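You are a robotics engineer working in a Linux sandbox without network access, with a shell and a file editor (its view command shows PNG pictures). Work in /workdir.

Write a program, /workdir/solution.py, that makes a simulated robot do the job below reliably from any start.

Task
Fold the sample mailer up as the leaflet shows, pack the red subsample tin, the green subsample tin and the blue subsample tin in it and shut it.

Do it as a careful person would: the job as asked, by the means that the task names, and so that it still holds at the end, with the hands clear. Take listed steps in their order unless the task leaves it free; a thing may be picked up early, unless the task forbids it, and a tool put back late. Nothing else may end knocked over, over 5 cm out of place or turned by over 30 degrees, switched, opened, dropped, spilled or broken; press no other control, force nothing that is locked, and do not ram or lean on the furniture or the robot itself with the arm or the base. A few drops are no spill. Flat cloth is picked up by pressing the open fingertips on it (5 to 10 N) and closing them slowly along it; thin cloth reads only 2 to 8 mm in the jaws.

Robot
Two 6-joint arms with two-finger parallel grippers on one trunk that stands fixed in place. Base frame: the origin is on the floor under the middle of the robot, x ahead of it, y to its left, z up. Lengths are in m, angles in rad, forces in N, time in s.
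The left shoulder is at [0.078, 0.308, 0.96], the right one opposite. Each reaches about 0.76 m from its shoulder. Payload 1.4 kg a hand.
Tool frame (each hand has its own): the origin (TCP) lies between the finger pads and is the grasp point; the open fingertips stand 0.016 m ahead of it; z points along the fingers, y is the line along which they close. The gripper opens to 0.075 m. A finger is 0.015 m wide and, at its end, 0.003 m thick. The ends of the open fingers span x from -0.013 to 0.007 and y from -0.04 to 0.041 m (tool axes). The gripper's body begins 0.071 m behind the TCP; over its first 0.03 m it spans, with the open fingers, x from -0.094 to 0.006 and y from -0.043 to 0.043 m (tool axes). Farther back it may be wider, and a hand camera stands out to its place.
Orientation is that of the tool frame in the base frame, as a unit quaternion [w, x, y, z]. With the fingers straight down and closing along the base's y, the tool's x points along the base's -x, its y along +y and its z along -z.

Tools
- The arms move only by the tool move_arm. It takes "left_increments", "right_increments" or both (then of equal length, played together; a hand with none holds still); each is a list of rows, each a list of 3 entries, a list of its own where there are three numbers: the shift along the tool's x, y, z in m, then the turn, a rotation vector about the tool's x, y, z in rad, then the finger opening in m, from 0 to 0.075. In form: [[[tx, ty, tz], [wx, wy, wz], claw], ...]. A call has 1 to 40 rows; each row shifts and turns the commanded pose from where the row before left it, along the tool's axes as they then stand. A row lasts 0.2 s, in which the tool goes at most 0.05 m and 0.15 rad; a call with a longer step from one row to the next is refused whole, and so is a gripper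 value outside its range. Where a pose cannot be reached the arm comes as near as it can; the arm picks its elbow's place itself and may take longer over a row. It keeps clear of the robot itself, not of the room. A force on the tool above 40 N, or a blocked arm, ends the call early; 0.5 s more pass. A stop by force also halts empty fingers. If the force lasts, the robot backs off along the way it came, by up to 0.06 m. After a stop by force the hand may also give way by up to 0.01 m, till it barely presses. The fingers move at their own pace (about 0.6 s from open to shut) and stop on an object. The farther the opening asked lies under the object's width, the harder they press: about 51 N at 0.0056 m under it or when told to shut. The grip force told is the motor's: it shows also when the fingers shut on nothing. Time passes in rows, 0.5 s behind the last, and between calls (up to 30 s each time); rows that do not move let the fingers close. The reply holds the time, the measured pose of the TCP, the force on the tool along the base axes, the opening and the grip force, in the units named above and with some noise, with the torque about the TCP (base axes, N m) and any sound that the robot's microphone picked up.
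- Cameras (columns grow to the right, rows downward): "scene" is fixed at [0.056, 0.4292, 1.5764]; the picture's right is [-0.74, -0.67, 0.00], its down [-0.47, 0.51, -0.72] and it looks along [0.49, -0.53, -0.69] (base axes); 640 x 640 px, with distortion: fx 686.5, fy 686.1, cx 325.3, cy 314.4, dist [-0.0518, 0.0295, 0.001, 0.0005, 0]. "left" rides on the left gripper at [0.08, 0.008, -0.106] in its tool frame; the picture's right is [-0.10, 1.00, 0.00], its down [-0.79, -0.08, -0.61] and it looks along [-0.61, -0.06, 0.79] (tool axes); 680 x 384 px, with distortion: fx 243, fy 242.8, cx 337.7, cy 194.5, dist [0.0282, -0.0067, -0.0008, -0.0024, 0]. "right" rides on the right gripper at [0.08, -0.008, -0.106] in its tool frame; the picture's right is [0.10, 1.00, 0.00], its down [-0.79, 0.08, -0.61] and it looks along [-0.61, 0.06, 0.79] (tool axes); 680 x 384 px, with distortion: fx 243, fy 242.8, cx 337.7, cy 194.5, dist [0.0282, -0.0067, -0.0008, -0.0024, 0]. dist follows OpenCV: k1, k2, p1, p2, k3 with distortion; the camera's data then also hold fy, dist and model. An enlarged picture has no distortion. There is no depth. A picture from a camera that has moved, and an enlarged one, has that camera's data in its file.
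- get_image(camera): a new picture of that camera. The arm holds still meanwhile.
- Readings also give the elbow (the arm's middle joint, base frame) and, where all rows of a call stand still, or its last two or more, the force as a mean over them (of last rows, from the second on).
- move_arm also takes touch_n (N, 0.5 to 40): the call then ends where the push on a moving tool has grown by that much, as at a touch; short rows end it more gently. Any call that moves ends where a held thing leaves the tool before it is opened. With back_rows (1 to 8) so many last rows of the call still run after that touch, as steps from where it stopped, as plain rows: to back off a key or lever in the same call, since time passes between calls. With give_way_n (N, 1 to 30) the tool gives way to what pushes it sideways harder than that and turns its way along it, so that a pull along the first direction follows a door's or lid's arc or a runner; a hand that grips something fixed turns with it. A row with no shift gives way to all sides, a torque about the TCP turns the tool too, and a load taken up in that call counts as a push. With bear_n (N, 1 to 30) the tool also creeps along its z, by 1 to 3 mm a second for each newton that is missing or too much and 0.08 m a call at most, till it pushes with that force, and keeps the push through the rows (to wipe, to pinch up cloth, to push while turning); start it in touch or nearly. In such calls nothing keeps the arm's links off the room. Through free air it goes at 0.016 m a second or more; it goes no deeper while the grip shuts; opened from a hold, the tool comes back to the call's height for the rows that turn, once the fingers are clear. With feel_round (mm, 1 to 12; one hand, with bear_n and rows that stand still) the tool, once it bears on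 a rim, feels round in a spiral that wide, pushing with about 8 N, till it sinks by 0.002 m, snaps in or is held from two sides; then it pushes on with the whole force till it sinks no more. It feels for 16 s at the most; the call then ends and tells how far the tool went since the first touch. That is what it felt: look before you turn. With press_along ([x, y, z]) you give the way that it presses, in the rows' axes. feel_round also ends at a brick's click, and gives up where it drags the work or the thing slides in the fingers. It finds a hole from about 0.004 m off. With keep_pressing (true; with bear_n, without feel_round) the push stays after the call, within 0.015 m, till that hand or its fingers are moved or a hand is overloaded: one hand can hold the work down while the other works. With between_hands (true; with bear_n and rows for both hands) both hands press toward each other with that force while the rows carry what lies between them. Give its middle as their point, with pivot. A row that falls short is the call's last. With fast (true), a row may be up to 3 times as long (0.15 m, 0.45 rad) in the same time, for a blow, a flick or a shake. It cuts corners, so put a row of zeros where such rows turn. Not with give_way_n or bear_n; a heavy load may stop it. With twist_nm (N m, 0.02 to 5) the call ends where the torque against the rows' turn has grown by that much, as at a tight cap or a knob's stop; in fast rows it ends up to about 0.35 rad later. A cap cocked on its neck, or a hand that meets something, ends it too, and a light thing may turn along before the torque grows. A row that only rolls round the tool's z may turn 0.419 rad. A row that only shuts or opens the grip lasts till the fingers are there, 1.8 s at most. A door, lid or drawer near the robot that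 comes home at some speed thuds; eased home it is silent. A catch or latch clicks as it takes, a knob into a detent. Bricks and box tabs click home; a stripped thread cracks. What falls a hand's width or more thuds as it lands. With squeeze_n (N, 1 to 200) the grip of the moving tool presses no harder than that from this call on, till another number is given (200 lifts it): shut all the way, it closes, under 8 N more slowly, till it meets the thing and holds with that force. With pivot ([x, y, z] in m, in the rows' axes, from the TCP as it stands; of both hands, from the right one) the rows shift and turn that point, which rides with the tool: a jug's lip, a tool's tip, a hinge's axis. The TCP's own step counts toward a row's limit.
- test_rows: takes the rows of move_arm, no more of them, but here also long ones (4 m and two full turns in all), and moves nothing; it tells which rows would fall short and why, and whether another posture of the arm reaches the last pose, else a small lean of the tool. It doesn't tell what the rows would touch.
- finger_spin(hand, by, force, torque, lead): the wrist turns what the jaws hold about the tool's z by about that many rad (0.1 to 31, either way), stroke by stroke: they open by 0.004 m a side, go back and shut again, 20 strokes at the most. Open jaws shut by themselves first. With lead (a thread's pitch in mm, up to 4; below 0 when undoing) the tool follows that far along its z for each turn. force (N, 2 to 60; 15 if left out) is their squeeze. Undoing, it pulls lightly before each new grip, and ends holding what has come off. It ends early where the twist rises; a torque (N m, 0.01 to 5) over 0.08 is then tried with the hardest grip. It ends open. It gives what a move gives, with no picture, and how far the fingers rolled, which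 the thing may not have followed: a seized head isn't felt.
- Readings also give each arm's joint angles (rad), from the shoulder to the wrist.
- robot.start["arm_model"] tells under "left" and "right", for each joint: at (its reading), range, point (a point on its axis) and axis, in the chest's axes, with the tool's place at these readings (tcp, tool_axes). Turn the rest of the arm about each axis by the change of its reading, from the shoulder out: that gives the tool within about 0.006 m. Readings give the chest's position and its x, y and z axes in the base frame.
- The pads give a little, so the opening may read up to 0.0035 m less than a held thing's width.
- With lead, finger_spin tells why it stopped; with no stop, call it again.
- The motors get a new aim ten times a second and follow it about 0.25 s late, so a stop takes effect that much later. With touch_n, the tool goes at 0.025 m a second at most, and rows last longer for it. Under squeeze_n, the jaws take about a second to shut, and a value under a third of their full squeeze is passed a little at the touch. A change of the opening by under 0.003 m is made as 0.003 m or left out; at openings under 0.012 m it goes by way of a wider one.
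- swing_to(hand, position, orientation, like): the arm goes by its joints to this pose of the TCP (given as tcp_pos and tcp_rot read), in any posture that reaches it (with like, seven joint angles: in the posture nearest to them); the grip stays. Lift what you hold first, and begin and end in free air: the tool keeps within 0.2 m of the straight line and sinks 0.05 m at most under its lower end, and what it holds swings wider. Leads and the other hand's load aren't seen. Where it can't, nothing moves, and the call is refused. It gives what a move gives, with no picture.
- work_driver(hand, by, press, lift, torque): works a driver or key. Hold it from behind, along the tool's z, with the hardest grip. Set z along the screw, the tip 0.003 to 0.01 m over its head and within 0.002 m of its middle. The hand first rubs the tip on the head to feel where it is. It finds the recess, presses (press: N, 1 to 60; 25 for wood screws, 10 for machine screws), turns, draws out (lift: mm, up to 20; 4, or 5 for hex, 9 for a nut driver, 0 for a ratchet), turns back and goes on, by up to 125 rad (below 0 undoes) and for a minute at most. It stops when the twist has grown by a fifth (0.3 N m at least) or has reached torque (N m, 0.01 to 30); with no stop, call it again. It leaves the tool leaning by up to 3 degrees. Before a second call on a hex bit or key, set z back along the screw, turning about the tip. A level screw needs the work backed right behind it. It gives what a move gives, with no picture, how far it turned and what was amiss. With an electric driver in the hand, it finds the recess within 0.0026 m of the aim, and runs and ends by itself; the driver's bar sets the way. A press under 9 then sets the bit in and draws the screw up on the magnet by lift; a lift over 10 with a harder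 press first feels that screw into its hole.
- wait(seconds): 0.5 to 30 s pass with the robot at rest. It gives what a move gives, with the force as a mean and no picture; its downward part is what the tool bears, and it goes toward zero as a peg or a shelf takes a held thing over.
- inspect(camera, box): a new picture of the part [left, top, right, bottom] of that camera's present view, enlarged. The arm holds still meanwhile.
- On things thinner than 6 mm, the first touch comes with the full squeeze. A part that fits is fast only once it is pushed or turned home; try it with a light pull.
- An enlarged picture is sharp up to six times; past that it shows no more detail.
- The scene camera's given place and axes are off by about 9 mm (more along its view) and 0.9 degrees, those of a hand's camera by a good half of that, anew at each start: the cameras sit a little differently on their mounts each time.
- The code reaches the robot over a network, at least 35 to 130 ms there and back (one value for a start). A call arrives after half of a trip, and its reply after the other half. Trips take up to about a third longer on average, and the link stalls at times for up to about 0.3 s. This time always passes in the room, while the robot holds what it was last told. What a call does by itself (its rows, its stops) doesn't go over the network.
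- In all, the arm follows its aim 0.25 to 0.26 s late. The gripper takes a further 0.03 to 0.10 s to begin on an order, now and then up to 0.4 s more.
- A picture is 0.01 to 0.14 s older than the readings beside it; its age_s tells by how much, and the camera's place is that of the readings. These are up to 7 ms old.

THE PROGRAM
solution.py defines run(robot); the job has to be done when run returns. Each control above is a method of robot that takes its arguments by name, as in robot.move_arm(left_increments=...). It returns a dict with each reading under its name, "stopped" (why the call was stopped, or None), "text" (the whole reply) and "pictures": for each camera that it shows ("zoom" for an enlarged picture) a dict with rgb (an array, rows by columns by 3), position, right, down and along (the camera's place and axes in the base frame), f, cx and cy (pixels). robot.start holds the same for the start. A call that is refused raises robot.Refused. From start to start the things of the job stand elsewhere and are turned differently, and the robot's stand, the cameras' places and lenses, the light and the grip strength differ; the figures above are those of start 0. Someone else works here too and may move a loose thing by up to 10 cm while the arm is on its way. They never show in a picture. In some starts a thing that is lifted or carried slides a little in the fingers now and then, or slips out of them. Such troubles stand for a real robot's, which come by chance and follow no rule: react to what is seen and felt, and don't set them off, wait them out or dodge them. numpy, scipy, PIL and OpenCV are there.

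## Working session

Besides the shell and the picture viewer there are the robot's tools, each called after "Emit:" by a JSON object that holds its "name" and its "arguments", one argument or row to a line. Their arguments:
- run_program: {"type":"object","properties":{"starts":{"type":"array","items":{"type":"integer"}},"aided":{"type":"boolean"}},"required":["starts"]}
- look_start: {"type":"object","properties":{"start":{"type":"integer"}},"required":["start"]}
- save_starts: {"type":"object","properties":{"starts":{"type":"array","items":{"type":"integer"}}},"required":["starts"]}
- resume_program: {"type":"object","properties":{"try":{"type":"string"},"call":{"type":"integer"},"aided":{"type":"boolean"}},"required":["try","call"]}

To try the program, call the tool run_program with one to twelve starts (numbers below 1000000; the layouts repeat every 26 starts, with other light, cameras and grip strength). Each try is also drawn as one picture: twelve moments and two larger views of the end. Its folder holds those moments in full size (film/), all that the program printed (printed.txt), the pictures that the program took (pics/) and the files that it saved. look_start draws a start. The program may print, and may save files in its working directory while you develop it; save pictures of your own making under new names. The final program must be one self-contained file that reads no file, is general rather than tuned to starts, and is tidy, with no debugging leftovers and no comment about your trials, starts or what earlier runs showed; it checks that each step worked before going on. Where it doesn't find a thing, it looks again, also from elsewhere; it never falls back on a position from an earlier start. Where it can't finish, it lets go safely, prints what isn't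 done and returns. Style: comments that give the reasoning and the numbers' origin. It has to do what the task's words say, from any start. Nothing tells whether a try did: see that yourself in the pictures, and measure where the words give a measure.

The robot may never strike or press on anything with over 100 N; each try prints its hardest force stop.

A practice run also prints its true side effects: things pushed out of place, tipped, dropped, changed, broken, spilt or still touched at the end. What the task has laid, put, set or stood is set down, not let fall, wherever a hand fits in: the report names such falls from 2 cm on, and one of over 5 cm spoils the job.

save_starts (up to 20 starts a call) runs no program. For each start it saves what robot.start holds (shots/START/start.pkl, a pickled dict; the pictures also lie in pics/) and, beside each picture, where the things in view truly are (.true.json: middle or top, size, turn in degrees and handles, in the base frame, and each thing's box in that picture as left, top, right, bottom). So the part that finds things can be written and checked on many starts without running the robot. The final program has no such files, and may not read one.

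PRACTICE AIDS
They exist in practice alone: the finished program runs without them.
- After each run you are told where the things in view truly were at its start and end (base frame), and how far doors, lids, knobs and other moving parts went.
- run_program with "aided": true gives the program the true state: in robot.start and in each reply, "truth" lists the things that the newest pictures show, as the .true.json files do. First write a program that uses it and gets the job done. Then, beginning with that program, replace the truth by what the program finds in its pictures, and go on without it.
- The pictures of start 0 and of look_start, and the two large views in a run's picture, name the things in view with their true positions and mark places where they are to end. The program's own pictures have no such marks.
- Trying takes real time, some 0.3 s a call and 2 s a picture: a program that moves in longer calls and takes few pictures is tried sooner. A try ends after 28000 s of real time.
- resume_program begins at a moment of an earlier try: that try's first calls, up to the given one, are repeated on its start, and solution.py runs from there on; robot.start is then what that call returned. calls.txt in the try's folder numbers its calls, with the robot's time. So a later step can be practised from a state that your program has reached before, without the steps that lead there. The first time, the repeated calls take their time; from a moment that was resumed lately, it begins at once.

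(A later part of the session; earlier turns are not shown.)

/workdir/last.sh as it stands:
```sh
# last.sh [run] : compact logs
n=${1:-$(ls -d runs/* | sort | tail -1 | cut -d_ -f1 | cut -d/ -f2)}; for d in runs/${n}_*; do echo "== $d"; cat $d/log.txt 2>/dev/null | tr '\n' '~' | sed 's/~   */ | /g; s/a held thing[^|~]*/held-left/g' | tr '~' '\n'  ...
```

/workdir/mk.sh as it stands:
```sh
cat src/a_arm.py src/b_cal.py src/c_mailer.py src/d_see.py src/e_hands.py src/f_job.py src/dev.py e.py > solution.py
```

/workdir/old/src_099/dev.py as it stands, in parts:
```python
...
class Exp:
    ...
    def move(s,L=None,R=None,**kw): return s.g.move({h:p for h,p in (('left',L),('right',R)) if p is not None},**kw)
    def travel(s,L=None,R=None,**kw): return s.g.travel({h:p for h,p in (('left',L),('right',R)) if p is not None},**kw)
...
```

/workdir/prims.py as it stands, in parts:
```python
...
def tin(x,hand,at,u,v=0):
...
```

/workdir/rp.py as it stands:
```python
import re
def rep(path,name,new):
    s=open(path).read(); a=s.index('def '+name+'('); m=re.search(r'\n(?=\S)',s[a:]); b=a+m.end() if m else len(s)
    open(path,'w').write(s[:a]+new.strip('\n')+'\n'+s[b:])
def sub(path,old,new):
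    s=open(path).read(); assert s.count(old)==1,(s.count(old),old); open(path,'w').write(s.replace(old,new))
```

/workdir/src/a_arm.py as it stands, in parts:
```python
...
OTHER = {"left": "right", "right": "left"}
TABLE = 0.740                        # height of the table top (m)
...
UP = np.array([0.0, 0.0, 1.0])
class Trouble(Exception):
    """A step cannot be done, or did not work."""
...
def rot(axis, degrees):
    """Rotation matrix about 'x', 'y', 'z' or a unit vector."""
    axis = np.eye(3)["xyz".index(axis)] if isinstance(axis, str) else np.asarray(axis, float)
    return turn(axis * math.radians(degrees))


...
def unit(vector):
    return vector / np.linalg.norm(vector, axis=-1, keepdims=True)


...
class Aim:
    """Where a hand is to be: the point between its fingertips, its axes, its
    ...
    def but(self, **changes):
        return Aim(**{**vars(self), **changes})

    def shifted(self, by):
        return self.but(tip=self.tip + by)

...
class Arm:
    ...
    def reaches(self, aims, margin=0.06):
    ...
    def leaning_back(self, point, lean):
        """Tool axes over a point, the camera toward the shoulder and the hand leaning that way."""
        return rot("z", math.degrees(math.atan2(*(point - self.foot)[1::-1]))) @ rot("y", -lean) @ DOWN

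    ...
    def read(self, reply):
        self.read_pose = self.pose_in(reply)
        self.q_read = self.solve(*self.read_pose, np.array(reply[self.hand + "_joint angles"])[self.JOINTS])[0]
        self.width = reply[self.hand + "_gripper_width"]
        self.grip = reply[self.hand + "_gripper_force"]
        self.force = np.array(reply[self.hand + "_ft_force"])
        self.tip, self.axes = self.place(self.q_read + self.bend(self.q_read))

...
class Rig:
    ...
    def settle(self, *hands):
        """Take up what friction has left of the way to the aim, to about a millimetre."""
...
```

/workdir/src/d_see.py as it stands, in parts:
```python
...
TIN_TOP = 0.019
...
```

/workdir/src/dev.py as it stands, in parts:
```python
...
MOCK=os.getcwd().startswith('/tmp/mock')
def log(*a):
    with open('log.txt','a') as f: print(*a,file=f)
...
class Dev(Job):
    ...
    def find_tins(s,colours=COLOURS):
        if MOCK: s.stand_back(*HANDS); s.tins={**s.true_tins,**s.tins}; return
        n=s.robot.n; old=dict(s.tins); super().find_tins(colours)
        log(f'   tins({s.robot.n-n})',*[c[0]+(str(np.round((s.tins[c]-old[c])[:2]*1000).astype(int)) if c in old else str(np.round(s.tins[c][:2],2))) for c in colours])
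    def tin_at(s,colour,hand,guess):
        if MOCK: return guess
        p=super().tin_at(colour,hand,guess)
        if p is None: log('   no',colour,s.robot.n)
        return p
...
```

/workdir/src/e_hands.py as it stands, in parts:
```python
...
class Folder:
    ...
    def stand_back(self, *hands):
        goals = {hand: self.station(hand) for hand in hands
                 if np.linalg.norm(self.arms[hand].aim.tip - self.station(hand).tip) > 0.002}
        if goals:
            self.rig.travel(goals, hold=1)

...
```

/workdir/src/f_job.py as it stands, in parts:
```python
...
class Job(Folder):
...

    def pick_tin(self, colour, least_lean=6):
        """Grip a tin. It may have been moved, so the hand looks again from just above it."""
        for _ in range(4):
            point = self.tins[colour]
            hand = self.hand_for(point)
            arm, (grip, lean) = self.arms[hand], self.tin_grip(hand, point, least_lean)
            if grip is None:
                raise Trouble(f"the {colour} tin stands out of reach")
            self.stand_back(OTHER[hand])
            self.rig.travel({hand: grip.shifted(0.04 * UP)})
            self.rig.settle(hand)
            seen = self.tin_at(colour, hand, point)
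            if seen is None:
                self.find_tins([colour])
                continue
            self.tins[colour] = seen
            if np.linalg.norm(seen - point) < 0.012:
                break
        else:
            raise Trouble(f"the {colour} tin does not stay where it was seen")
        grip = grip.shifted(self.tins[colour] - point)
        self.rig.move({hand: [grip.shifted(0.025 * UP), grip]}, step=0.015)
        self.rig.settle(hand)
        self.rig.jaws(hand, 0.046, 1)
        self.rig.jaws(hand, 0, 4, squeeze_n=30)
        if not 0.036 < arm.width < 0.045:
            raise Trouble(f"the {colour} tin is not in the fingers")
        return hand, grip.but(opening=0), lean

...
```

```bash
cd /workdir && cat > /tmp/p.py <<'EOF'
exec(open('/workdir/rp.py').read())
f='src/f_job.py'
sub(f,'''    def pick_tin(self, colour, least_lean=6):
        """Grip a tin. It may have been moved, so the hand looks again from just above it."""
        for _ in range(4):
''','''    def draw_in(self, colour, hand):
        """Drag a tin that stands too far to be gripped, with the shut fingertips on its lid and the camera aside."""
        arm, point = self.arms[hand], self.tins[colour]
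        inward = (arm.foot - point) * [1, 1, 0]
        way = inward * (1 - 0.635 / np.linalg.norm(inward))
        for lean, short in ((46, 0), (52, 0), (58, 0), (58, 0.006), (64, 0.006), (64, 0.012), (70, 0.014)):
            touch = Aim(point + short * unit(inward) + (TIN_TOP + 0.002) * UP,
                        arm.leaning_back(point, lean) @ rot("z", -arm.side * 90), 0)
            above = touch.shifted(0.025 * UP + 0.02 * unit(inward))
            if arm.reaches([above, touch], 0.045):
                break
        else:
            raise Trouble(f"the {colour} tin stands out of reach")
        self.rig.travel({hand: above.shifted(0.03 * UP + way)})
        self.rig.move({hand: [above, touch.shifted(0.006 * UP)]})
        self.rig.settle(hand)
        self.rig.move({hand: [touch, touch.but(push=-5 * UP), touch.shifted(way).but(push=-5 * UP + 3 * unit(way))]}, step=0.008)
        self.rig.move({hand: [touch.shifted(way), touch.shifted(way + 0.04 * UP)]})
        self.find_tins([colour])

    def pick_tin(self, colour, least_lean=6):
        """Grip a tin. It may have been moved, so the hand looks again from just above it."""
        for _ in range(6):
''')
sub(f,'''            if grip is None:
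                raise Trouble(f"the {colour} tin stands out of reach")
            self.stand_back(OTHER[hand])
''','''            self.stand_back(OTHER[hand])
            if grip is None:
                self.draw_in(colour, hand)
                continue
''')
sub('src/dev.py',"    def tin_at(s,","""    def draw_in(s,colour,hand):
        log('   draw',colour); super().draw_in(colour,hand)
        if MOCK: f=s.arms[hand].foot; p=s.tins[colour]; s.tins[colour]=np.r_[f[:2]+0.635*unit((p-f)[:2]),TABLE]
    def tin_at(s,""")
EOF
python3 /tmp/p.py && sh mk.sh && python3 mock.py 17 c last=1
```

```text
17 ok calls 49 time 92 rows 327 pics 6
```

Emit:
{"name": "run_program", "arguments": {
  "starts": [17,14,3],
  "aided": true
}}

```text
start 17: the program ran to its end; ended at 1510 s after 860 calls; force stops 1, the hardest at 40 N; side effects: mailer lid is still touched; mailer flap is still touched; picture: runs/116_start17/film.png
truly, at the start (base frame, m): sample mailer middle [0.465, 0.022, 0.741], turned -93.0 degrees; subsample tin middle [0.772, 0.128, 0.749], turned -102.0 degrees; sample mailer inside top [0.469, 0.022, 0.743], turned -93.0 degrees; subsample tin middle [0.71, 0.21, 0.749], turned 112.0 degrees; subsample tin middle [0.485, -0.235, 0.749], turned -46.0 degrees; sample mailer left front ear middle [0.391, 0.138, 0.741], turned to -0.0 degrees (shut 90.0, open 0.0); sample mailer left wall top middle [0.472, 0.177, 0.741], turned to -0.0 degrees (shut 90.0, open 0.0); sample mailer left outer wall middle [0.471, 0.145, 0.741], turned to -0.0 degrees (shut 90.0, open 0.0); sample mailer left inner wall middle [0.473, 0.209, 0.741], turned to -0.0 degrees (shut 90.0, open 0.0); sample mailer front wall middle [0.385, 0.026, 0.741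], turned to -0.0 degrees (shut 90.0, open 0.0); sample mailer right front ear middle [0.381, -0.086, 0.741], turned to -0.0 degrees (shut 90.0, open 0.0); sample mailer left back ear middle [0.549, 0.131, 0.741], turned to 0.0 degrees (shut 90.0, open 0.0); sample mailer back wall middle [0.546, 0.019, 0.741], turned to -0.0 degrees (shut 90.0, open 0.0); sample mailer right outer wall middle [0.459, -0.1, 0.741], turned to -0.0 degrees (shut 90.0, open 0.0); sample mailer right wall top middle [0.458, -0.132, 0.741], turned to -0.0 degrees (shut 90.0, open 0.0); sample mailer right inner wall middle [0.456, -0.164, 0.741], turned to 0.0 degrees (shut 90.0, open 0.0)
truly, at the end (base frame, m): sample mailer middle [0.36, -0.16, 0.836], turned -136.0 degrees; subsample tin middle [0.407, -0.119, 0.836], turned 139.0 degrees; subsample tin middle [0.367, -0.155, 0.846], turned 2.0 degrees; subsample tin middle [0.338, -0.19, 0.854], turned -10.0 degrees; sample mailer lid middle [0.413, -0.187, 0.944], turned to -6.5 degrees (shut 90.0, open 0.0); sample mailer tuck flap middle [0.413, -0.18, 0.969], turned to 161.9 degrees (shut 90.0, open 0.0); sample mailer right lid wing middle [0.343, -0.226, 0.96], turned to 96.2 degrees (shut 90.0, open 0.0); sample mailer back wall middle [0.4, -0.193, 0.866], turned to 89.3 degrees (shut 90.0, open 0.0); sample mailer right wall top middle [0.303, -0.214, 0.91], turned to 84.6 degrees (shut 90.0, open 0.0); sample mailer left lid wing middle [0.457, -0.115, 0.932], turned to 91.1 degrees (shut 90.0, open 0.0); sample mailer right back ear middle [0.32, -0.239, 0.88], turned to 89.4 degrees (shut 90.0, open 0.0); sample mailer right inner wall middle [0.303, -0.215, 0.882], turned to 94.7 degrees (shut 90.0, open 0.0); sample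 mailer right outer wall middle [0.298, -0.22, 0.882], turned to 89.5 degrees (shut 90.0, open 0.0); sample mailer front wall middle [0.328, -0.119, 0.863], turned to 89.9 degrees (shut 90.0, open 0.0); sample mailer left wall top middle [0.431, -0.09, 0.878], turned to 84.1 degrees (shut 90.0, open 0.0); sample mailer left inner wall middle [0.425, -0.097, 0.851], turned to 95.1 degrees (shut 90.0, open 0.0)
truly, parts that move: sample mailer left front ear turns from 90 (shut) to 0 (open) degrees: -0 at the start, -0 to 144.6 on the way, 89.4 at the end; sample mailer left wall top turns from 90 (shut) to 0 (open) degrees: -0 at the start, -0.7 to 91.3 on the way, 84.1 at the end; sample mailer left outer wall turns from 90 (shut) to 0 (open) degrees: -0 at the start, -0.2 to 90.5 on the way, 89.5 at the end; sample mailer left inner wall turns from 90 (shut) to 0 (open) degrees: -0 at the start, -0 to 111.5 on the way, 95.1 at the end; sample mailer front wall turns from 90 (shut) to 0 (open) degrees: -0 at the start, -0 to 105.5 on the way, 89.9 at the end; sample mailer right front ear turns from 90 (shut) to 0 (open) degrees: -0 at the start, -0 to 136.9 on the way, 89.4 at the end; sample mailer left back ear turns from 90 (shut) to 0 (open) degrees: 0 at the start, -70.2 to 131.8 on the way, 89.5 at the end; sample mailer back wall turns from 90 (shut) to 0 (open) degrees: -0 at the start, -0.1 to 160.1 on the way, 89.3 at the end

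start 14: the program ran to its end; ended at 922 s after 495 calls; force stops 1, the hardest at 40 N; side effects: mailer front is still touched; picture: runs/116_start14/film.png
truly, at the start (base frame, m): sample mailer middle [0.415, -0.036, 0.741], turned -94.0 degrees; subsample tin middle [0.647, 0.247, 0.749], turned -32.0 degrees; sample mailer inside top [0.419, -0.037, 0.743], turned -94.0 degrees; subsample tin middle [0.669, 0.095, 0.749], turned 157.0 degrees; subsample tin middle [0.541, -0.316, 0.749], turned -140.0 degrees; sample mailer right front ear middle [0.329, -0.143, 0.741], turned to -0.0 degrees (shut 90.0, open 0.0); sample mailer right wall top middle [0.405, -0.191, 0.741], turned to -0.0 degrees (shut 90.0, open 0.0); sample mailer right outer wall middle [0.407, -0.158, 0.741], turned to -0.0 degrees (shut 90.0, open 0.0); sample mailer right inner wall middle [0.402, -0.222, 0.741], turned to -0.0 degrees (shut 90.0, open 0.0); sample mailer right back ear middle [0.486, -0.154, 0.741], turned to 0.0 degrees (shut 90.0, open 0.0); sample mailer front wall middle [0.335, -0.031, 0.741], turned to -0.0 degrees (shut 90.0, open 0.0); sample mailer back wall middle [0.496, -0.042, 0.741], turned to -0.0 degrees (shut 90.0, open 0.0); sample mailer right lid wing middle [0.568, -0.15, 0.741], turned to 0.0 degrees (shut 90.0, open 0.0); sample mailer left front ear middle [0.344, 0.081, 0.741], turned to -0.0 degrees (shut 90.0, open 0.0); sample mailer lid middle [0.574, -0.047, 0.741], turned to -0.0 degrees (shut 90.0, open 0.0); sample mailer left outer wall middle [0.423, 0.086, 0.741], turned to -0.0 degrees (shut 90.0, open 0.0)
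truly, at the end (base frame, m): sample mailer middle [0.412, -0.022, 0.742], turned -96.0 degrees; subsample tin middle [0.647, 0.247, 0.749], turned -32.0 degrees; sample mailer inside top [0.416, -0.023, 0.743], turned -96.0 degrees; subsample tin middle [0.597, 0.174, 0.749], turned 162.0 degrees; subsample tin middle [0.541, -0.316, 0.749], turned -140.0 degrees; sample mailer left front ear middle [0.392, 0.07, 0.77], turned to 89.4 degrees (shut 90.0, open 0.0); sample mailer left inner wall middle [0.421, 0.064, 0.772], turned to 97.5 degrees (shut 90.0, open 0.0); sample mailer left wall top middle [0.421, 0.067, 0.8], turned to 81.8 degrees (shut 90.0, open 0.0); sample mailer front wall middle [0.36, -0.017, 0.77], turned to 88.8 degrees (shut 90.0, open 0.0); sample mailer left outer wall middle [0.422, 0.071, 0.771], turned to 89.6 degrees (shut 90.0, open 0.0); sample mailer left back ear middle [0.451, 0.064, 0.769], turned to 89.4 degrees (shut 90.0, open 0.0); sample mailer back wall middle [0.464, -0.028, 0.771], turned to 89.0 degrees (shut 90.0, open 0.0); sample mailer left lid wing middle [0.476, 0.074, 0.85], turned to 0.1 degrees (shut 90.0, open 0.0); sample mailer lid middle [0.465, -0.028, 0.85], turned to -0.7 degrees (shut 90.0, open 0.0); sample mailer right front ear middle [0.364, -0.124, 0.769], turned to 44.8 degrees (shut 90.0, open 0.0); sample mailer right back ear middle [0.431, -0.119, 0.77], turned to 78.7 degrees (shut 90.0, open 0.0)
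truly, parts that move: sample mailer right front ear turns from 90 (shut) to 0 (open) degrees: -0 at the start, -0 to 145 on the way, 44.8 at the end; sample mailer right wall top turns from 90 (shut) to 0 (open) degrees: -0 at the start, -1.8 to 15.6 on the way, 0.7 at the end; sample mailer right outer wall turns from 90 (shut) to 0 (open) degrees: -0 at the start, -0.1 to 5.5 on the way, -0 at the end; sample mailer right inner wall turns from 90 (shut) to 0 (open) degrees: -0 at the start, -0 to 53.3 on the way, 23 at the end; sample mailer right back ear turns from 90 (shut) to 0 (open) degrees: 0 at the start, -39.3 to 135.8 on the way, 78.7 at the end; sample mailer front wall turns from 90 (shut) to 0 (open) degrees: -0 at the start, -0 to 106.5 on the way, 88.8 at the end; sample mailer back wall turns from 90 (shut) to 0 (open) degrees: -0 at the start, -0.1 to 151.2 on the way, 89 at the end; sample mailer right lid wing turns from 90 (shut) to 0 (open) degrees: 0 at the start, -21.7 to 27.7 on the way, -4.8 at the end

start 3: the program ran to its end; ended at 1349 s after 698 calls; force stops 0; side effects: mailer lid is still touched; mailer flap is still touched; picture: runs/116_start3/film.png
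truly, at the start (base frame, m): sample mailer middle [0.466, -0.072, 0.741], turned -98.0 degrees; subsample tin middle [0.501, 0.233, 0.749], turned 121.0 degrees; sample mailer inside top [0.47, -0.072, 0.743], turned -98.0 degrees; subsample tin middle [0.524, 0.308, 0.749], turned -115.0 degrees; subsample tin middle [0.641, -0.327, 0.749], turned -10.0 degrees; sample mailer left front ear middle [0.403, 0.051, 0.741], turned to -0.0 degrees (shut 90.0, open 0.0); sample mailer left inner wall middle [0.492, 0.113, 0.741], turned to -0.0 degrees (shut 90.0, open 0.0); sample mailer left wall top middle [0.487, 0.082, 0.741], turned to -0.0 degrees (shut 90.0, open 0.0); sample mailer left outer wall middle [0.483, 0.05, 0.741], turned to -0.0 degrees (shut 90.0, open 0.0); sample mailer front wall middle [0.387, -0.061, 0.741], turned to 0.0 degrees (shut 90.0, open 0.0); sample mailer left back ear middle [0.56, 0.029, 0.741], turned to 0.0 degrees (shut 90.0, open 0.0); sample mailer right inner wall middle [0.441, -0.256, 0.741], turned to -0.0 degrees (shut 90.0, open 0.0); sample mailer right front ear middle [0.373, -0.172, 0.741], turned to -0.0 degrees (shut 90.0, open 0.0); sample mailer right wall top middle [0.445, -0.225, 0.741], turned to -0.0 degrees (shut 90.0, open 0.0); sample mailer back wall middle [0.546, -0.082, 0.741], turned to -0.0 degrees (shut 90.0, open 0.0); sample mailer right outer wall middle [0.45, -0.193, 0.741], turned to -0.0 degrees (shut 90.0, open 0.0)
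truly, at the end (base frame, m): sample mailer middle [0.347, -0.236, 0.835], turned 173.0 degrees; subsample tin middle [0.393, -0.245, 0.833], turned -54.0 degrees; subsample tin middle [0.351, -0.239, 0.845], turned 56.0 degrees; subsample tin middle [0.304, -0.237, 0.857], turned -18.0 degrees; sample mailer lid middle [0.363, -0.313, 0.926], turned to -0.4 degrees (shut 90.0, open 0.0); sample mailer tuck flap middle [0.375, -0.302, 0.964], turned to 123.4 degrees (shut 90.0, open 0.0); sample mailer right lid wing middle [0.29, -0.284, 0.952], turned to 96.8 degrees (shut 90.0, open 0.0); sample mailer back wall middle [0.345, -0.293, 0.852], turned to 89.6 degrees (shut 90.0, open 0.0); sample mailer left lid wing middle [0.443, -0.302, 0.91], turned to 94.6 degrees (shut 90.0, open 0.0); sample mailer right wall top middle [0.274, -0.241, 0.914], turned to 83.0 degrees (shut 90.0, open 0.0); sample mailer right inner wall middle [0.271, -0.234, 0.887], turned to 96.2 degrees (shut 90.0, open 0.0); sample mailer right outer wall middle [0.264, -0.233, 0.887], turned to 89.5 degrees (shut 90.0, open 0.0); sample mailer front wall middle [0.362, -0.194, 0.873], turned to 89.9 degrees (shut 90.0, open 0.0); sample mailer left wall top middle [0.447, -0.26, 0.866], turned to 84.7 degrees (shut 90.0, open 0.0); sample mailer left inner wall middle [0.437, -0.253, 0.841], turned to 94.6 degrees (shut 90.0, open 0.0); sample mailer left outer wall middle [0.443, -0.254, 0.838], turned to 89.5 degrees (shut 90.0, open 0.0)
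truly, parts that move: sample mailer left front ear turns from 90 (shut) to 0 (open) degrees: -0 at the start, -0 to 136.6 on the way, 89.4 at the end; sample mailer left inner wall turns from 90 (shut) to 0 (open) degrees: -0 at the start, -0 to 112 on the way, 94.6 at the end; sample mailer left wall top turns from 90 (shut) to 0 (open) degrees: -0 at the start, -0.7 to 97.6 on the way, 84.7 at the end; sample mailer left outer wall turns from 90 (shut) to 0 (open) degrees: -0 at the start, -0.2 to 90.5 on the way, 89.5 at the end; sample mailer front wall turns from 90 (shut) to 0 (open) degrees: 0 at the start, 0 to 102.4 on the way, 89.9 at the end; sample mailer left back ear turns from 90 (shut) to 0 (open) degrees: 0 at the start, -32.9 to 130.3 on the way, 89.5 at the end; sample mailer right inner wall turns from 90 (shut) to 0 (open) degrees: -0 at the start, -0 to 112.5 on the way, 96.2 at the end; sample mailer right front ear turns from 90 (shut) to 0 (open) degrees: -0 at the start, -0 to 134.4 on the way, 89.4 at the end
```

```bash
cd /workdir && sh last.sh
```

```text
== runs/116_start14
0 find the mailer and the tins | cal [6. 1.] 0.5 11 / 12 miss 1.8 | no red 33 | no red 34 | no red 35 | tins(9) r[0.65 0.25] g[0.68 0.1 ] b[ 0.55 -0.31] | edge 0.342 near 0 blank [ 0.42 -0.04] -94
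38 put the green tin aside | STOP 44 row 5 (left hand): force at 40 N (the reading | TROUBLE 44 stopped in row 5 (left hand): the force on th put_aside/pick_tin/_logged/move/send | 50 M4,1,2    
50 put the green tin aside | tins(4) g[ 0 -3]
67 calibrate the arms | cal [5. 1.] 0.5 16 / 16 miss 1.2 | no red 102 | no red 103 | tins(7) r[-3 -3] g[-1  0] b[ 0 -1]
106 crease the left side flap | 118 M4,1,3 liw=9   
118 crease the right side flap | 130 M2,0,3 riw=5   
130 crease the right side flap | 140 M2,0,3 riw=15   
140 crease the front wall | 150 M1,1,3 fw=7   
150 crease the back wall | 157 M3,1,3     | 173 M4,0,3 fw=11 bw=29   
173 raise the front wall | 192 M4,1,4 fw=51   
192 raise the back wall | 199 M4,1,4     | 225 M3,-3,3 bw=136 rlw=-18    | 239 M-3,2,3 bw=89 rbe=-20 rlw=-5 lbe=-20   
239 fold the right back ear in | 250 M-8,1,3 fw=86    | 262 M-8,-0,3 rbe=61   
262 fold the right back ear in | 272 M-9,0,2 bw=77 rbe=82   
272 fold the right front ear in | 286 M-9,1,3 rfe=83   
286 fold the left back ear in | 292 M-3,19,1 fw=52    | 300 M7,0,-1 fw=87    | 313 M7,1,-1 bw=87 lbe=58   
313 fold the left back ear in | 324 M6,2,-1 bw=78 lbe=83   
324 fold the left front ear in | 337 M5,3,-0 lfe=76   
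337 raise the left side wall | 356 M5,4,-0 lfe=83 low=48 lwt=3 liw=14   
356 stand the back wall up | 364 M5,4,-0 bw=86   
364 roll the left inner wall down till it clicks | 386 M5,4,-0 low=93 lwt=95 liw=54 lbe!89   | STOP 390 row 1 (left hand): the held thing left the to | SOUND 395 click | FAR 396 left hand out of reach, approached as far as the arm can row 1 (row 1: the arm would meet the other arm; short by 0.007 m and 0.017 rad) | TROUBLE 396 a
405 raise the right side wall | STOP 415 row 9 (left hand): the arm was blocked (forea | KEY 415 the left forearm leant on something, up to 13 N  | TROUBLE 415 stopped in row 9 (left hand): the arm was blo raise_side/hold_wall/_logged/move/send | 424 M-46,-33,-4 rfe=45  ag0.79 
424 raise the right side wall | 436 M-7,-4,0 fw=88  ag0.77  | 455 M-7,-5,0 row=-1 rwt=4 riw=19  ag0.78 
455 raise the right side wall | 475 M-7,-5,0 row=-2 rwt=6 riw=20  ag0.79 
475 raise the right side wall | 495 M-8,-5,0 row=-2 rwt=6 riw=20  ag0.78 
GIVEN UP cannot raise the right side wall
calls 495 pics 110 time 921 real 772
== runs/116_start17
0 find the mailer and the tins | cal [-15.   1.] 0.4 12 / 12 miss 1.1 | no green 34 | no blue 36 | tins(8) r[0.76 0.13] g[0.7  0.21] b[ 0.47 -0.23] | edge 0.372 near 0 blank [0.45 0.02] -92
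37 put the red tin aside | draw red | no red 48 | no red 49 | tins(6) r[-2  0] | draw red | STOP 55 row 10 (left hand): force at 40 N (the readin | TROUBLE 55 stopped in row 10 (left hand): the force on t put_aside/pick_tin/draw_in/draw_in/_logged/move/send | 61 M-54,19,-0    
61 put the red tin aside | draw red | no red 71 | no red 72 | tins(6) r[-85  26] | no red 90 | tins(5) r[-4 -2]
91 put the green tin aside | no green 95 | no green 99 | tins(5) g[2 2] | no green 108 | no green 112 | SOUND 113 thud | tins(8) g[-337   48] | tins(4) g[-1  0]
134 put the blue tin aside | no blue 151 | tins(5) b[-2  1]
152 slide the blank within reach | 159 M-7,-3,-0    
159 calibrate the arms | cal [-15.   1.] 0.3 16 / 16 miss 3.2 | no red 194 | no blue 197 | tins(7) r[-1  0] g[-1  1] b[0 1]
198 crease the left side flap | 210 M-8,-5,-0 liw=12   
210 crease the right side flap | 222 M-6,-6,-0 riw=12   
222 crease the front wall | 234 M-6,-7,-0 fw=8   
234 crease the back wall | 241 M-6,-6,-0     | 257 M-4,-7,0 fw=12 bw=29   
257 raise the front wall | 277 M-5,-6,1 fw=52   
277 raise the back wall | 284 M-5,-6,1     | 306 M-11,-18,2 bw=136 rlw=-11    | 320 M-11,-13,3 bw=92 rbe=-38 rlw=-3 lbe=-35   
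320 fold the right back ear in | 332 M-4,-0,0 fw=87    | 346 M-5,-1,0 rbe=57   
346 fold the right back ear in | 357 M-5,-1,-0 bw=81 rbe=83   
357 fold the right front ear in | 371 M-5,-1,-0 rfe=79   
371 fold the left back ear in | 377 M-2,17,-3 fw=51    | 389 M5,-2,-1 fw=88    | 402 M6,-3,-0 bw=88 lbe=57   
402 fold the left back ear in | 412 M5,-3,-0 bw=82 lbe=79   
412 fold the left front ear in | 426 M6,-3,-0 lfe=85   
426 raise the left side wall | 444 M7,-3,-0 low=48 lwt=2 liw=14   
444 roll the left inner wall down till it clicks | 468 M8,-2,-0 low=91 lwt=85 liw=50 liw!41   | STOP 473 row 1 (left hand): the held thing left the to | SOUND 476 click | 481 M7,-4,0 bw=89 low=90 lwt=83 liw=97   
481 raise the right side wall | 487 M8,-2,-0     | 498 M-0,-8,-0 fw=87    | 518 M-1,-9,0 row=49 rwt=2 riw=14   
518 roll the right inner wall down till it clicks | 535 M-1,-8,0 rfe=84 row=90 rwt=88 riw=60 rwt!98 riw!38 ag0.79  | STOP 539 row 1 (right hand): the held thing left the t | SOUND 542 click | 547 M0,-9,-1 row=90 rwt=83 riw=97  ag0.77 
547 open the lid wide | 556 M1,-8,-0 l=-22   
556 pack the red tin | 562 M2,-2,-0     | 573 M4,-1,0     | 583 M2,-2,-0     | no red 586 | no red 587 | tins(5) r[-5 16]
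588 pack the green tin | 599 M3,-1,0     | 609 M2,-1,0     | tins(3) g[-6  4]
612 pack the blue tin | 631 M1,-2,0     | 641 M2,-2,0     | tins(3) b[0 1]
644 crease the right wing | 655 M-3,-10,-0 fw=90  ag0.77  | 668 M-4,-11,-0 l=-13 rlw=51  ag0.77 
668 fold the right wing in | 680 M-5,-9,1 l=-13 rlw=97  ag0.77 
680 crease the left wing | 686 M-4,-9,-0     | 697 M5,-5,-0 fw=91    | 710 M5,-7,0 l=-13 llw=56   
710 fold the left wing in | 722 M5,-7,0 l=-12 llw=92   
722 fold the tuck flap | 734 M5,-7,0 l=-7 tf=48  ag0.77 
734 shut the lid | 740 M4,0,1   ag0.79  | 765 M5,1,1 l=20 tf=92  ag0.79  | TROUBLE 765 the tuck flap did not bend far enough shut | 771 M5,0,1 l=4 tf=52   
771 shut the lid | 798 M5,1,0 l=18 tf=100    | TROUBLE 798 the tuck flap did not bend far enough shut | 806 M6,1,1 l=3 tf=58   WIDE
806 shut the lid | 831 M5,1,0 l=18 tf=115    | STOP 845 row 7 (right hand): the held thing left the t | TROUBLE 849 the mailer is not seen shut/look/measure/measure | STOP 856 row 3 (right hand): the held thing left the t
GIVEN UP the mailer is not seen
calls 860 pics 209 time 1508 real 1387
== runs/116_start3
0 find the mailer and the tins | cal [ 1. -1.] -0.1 12 / 12 miss 0.7 | no green 34 | tins(7) r[0.5  0.23] g[0.53 0.31] b[ 0.64 -0.33] | edge 0.288 near -10 blank [ 0.47 -0.07] -98
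36 put the red tin aside | tins(4) r[0 1]
54 slide the blank within reach | 61 M1,4,-1    
61 calibrate the arms | cal [ 0. -1.] -0.0 16 / 16 miss 1.1 | tins(5) r[-1  1] g[-2  1] b[-1  2]
98 crease the left side flap | 110 M-2,3,-1 liw=12   
110 crease the right side flap | 122 M0,3,-1 riw=13   
122 crease the front wall | 134 M0,-1,-1 fw=1   
134 crease the front wall | 146 M-1,-6,-1 fw=6   
146 crease the back wall | 153 M-1,-6,-1     | 169 M1,-3,-0 fw=10 bw=29   
169 raise the front wall | 186 M2,-1,1 fw=50   
186 raise the back wall | 193 M2,-2,1     | KEY 212 the left forearm leant on something, up to 4 N  | KEY 213 the left forearm leant on something, up to 4 N  | 217 M1,-6,0 bw=136 rlw=-18    | 231 M-2,4,0 bw=88 rbe=-16 rlw=-4 lbe=-16   
231 fold the right back ear in | 243 M-7,5,1 fw=87 bw=84    | 255 M-7,5,1 rbe=57   
255 fold the right back ear in | 266 M-6,5,0 bw=76 rbe=84   
266 fold the right front ear in | 280 M-6,5,0 rfe=79   
280 fold the left back ear in | 286 M-2,19,-2 fw=50    | 298 M6,-0,-1 fw=88    | 311 M6,-0,-1 bw=87 lbe=57   
311 fold the left back ear in | 321 M6,-0,-0 bw=77 lbe=78   
321 fold the left front ear in | 335 M6,0,-0 lfe=81   
335 raise the left side wall | 354 M6,0,-0 low=49 lwt=2 liw=13   
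354 stand the back wall up | 362 M7,1,-0 bw=88 lbe=83   
362 roll the left inner wall down till it clicks | 386 M6,1,-0 low=91 lwt=86 liw=58 lwt!98 liw!45 lbe!89   | SOUND 393 click | 398 M6,-1,0 low=90 lwt=83 liw=97   
398 raise the right side wall | 404 M4,1,1     | 415 M5,-1,1 fw=88    | 434 M5,-0,1 row=48 rwt=2 riw=15   
434 roll the right inner wall down till it clicks | 452 M5,0,1 rfe=84 row=91 rwt=79 riw=60 rwt!99 riw!39 rbe!90 ag0.76 WIDE | STOP 456 row 1 (right hand): the held thing left the t | SOUND 461 click | 468 M7,-1,1 row=90 rwt=83 riw=97  ag0.77 WIDE
468 open the lid wide | 479 M6,-1,1 l=-18  ag0.76 WIDE
479 pack the red tin | 485 M6,-1,0     | 496 M8,-1,0     | 506 M6,-1,0     | tins(3) r[-5  0]
509 pack the green tin | 520 M7,-1,1     | 530 M6,-1,0     | tins(3) g[-5  7]
533 pack the blue tin | 544 M5,-2,0 l=-22    | 554 M6,-1,0     | no blue 557 | tins(4) b[-1 -3]
558 crease the right wing | 569 M-0,-6,1 fw=90  ag0.76  | 584 M-2,-5,1 l=-15 tf=-6 rlw=53  ag0.75 WIDE
584 fold the right wing in | 596 M-2,-5,1 l=-15 rlw=98  ag0.74 
596 crease the left wing | 602 M-1,-6,0     | 613 M5,-9,1 fw=92  ag0.78  | 626 M6,-9,0 l=-13 llw=56  ag0.77 
626 fold the left wing in | 638 M6,-8,0 l=-12 llw=95  ag0.79 
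638 fold the tuck flap | 650 M6,-8,-0 l=-10 tf=50  ag0.75 
650 shut the lid | 656 M8,-4,-0   ag0.80  | 676 M8,-4,-0 l=16 tf=125  ag0.79  | TROUBLE 694 the mailer is not seen shut/look/measure/measure
GIVEN UP the mailer is not seen
calls 698 pics 170 time 1312 real 1358
```

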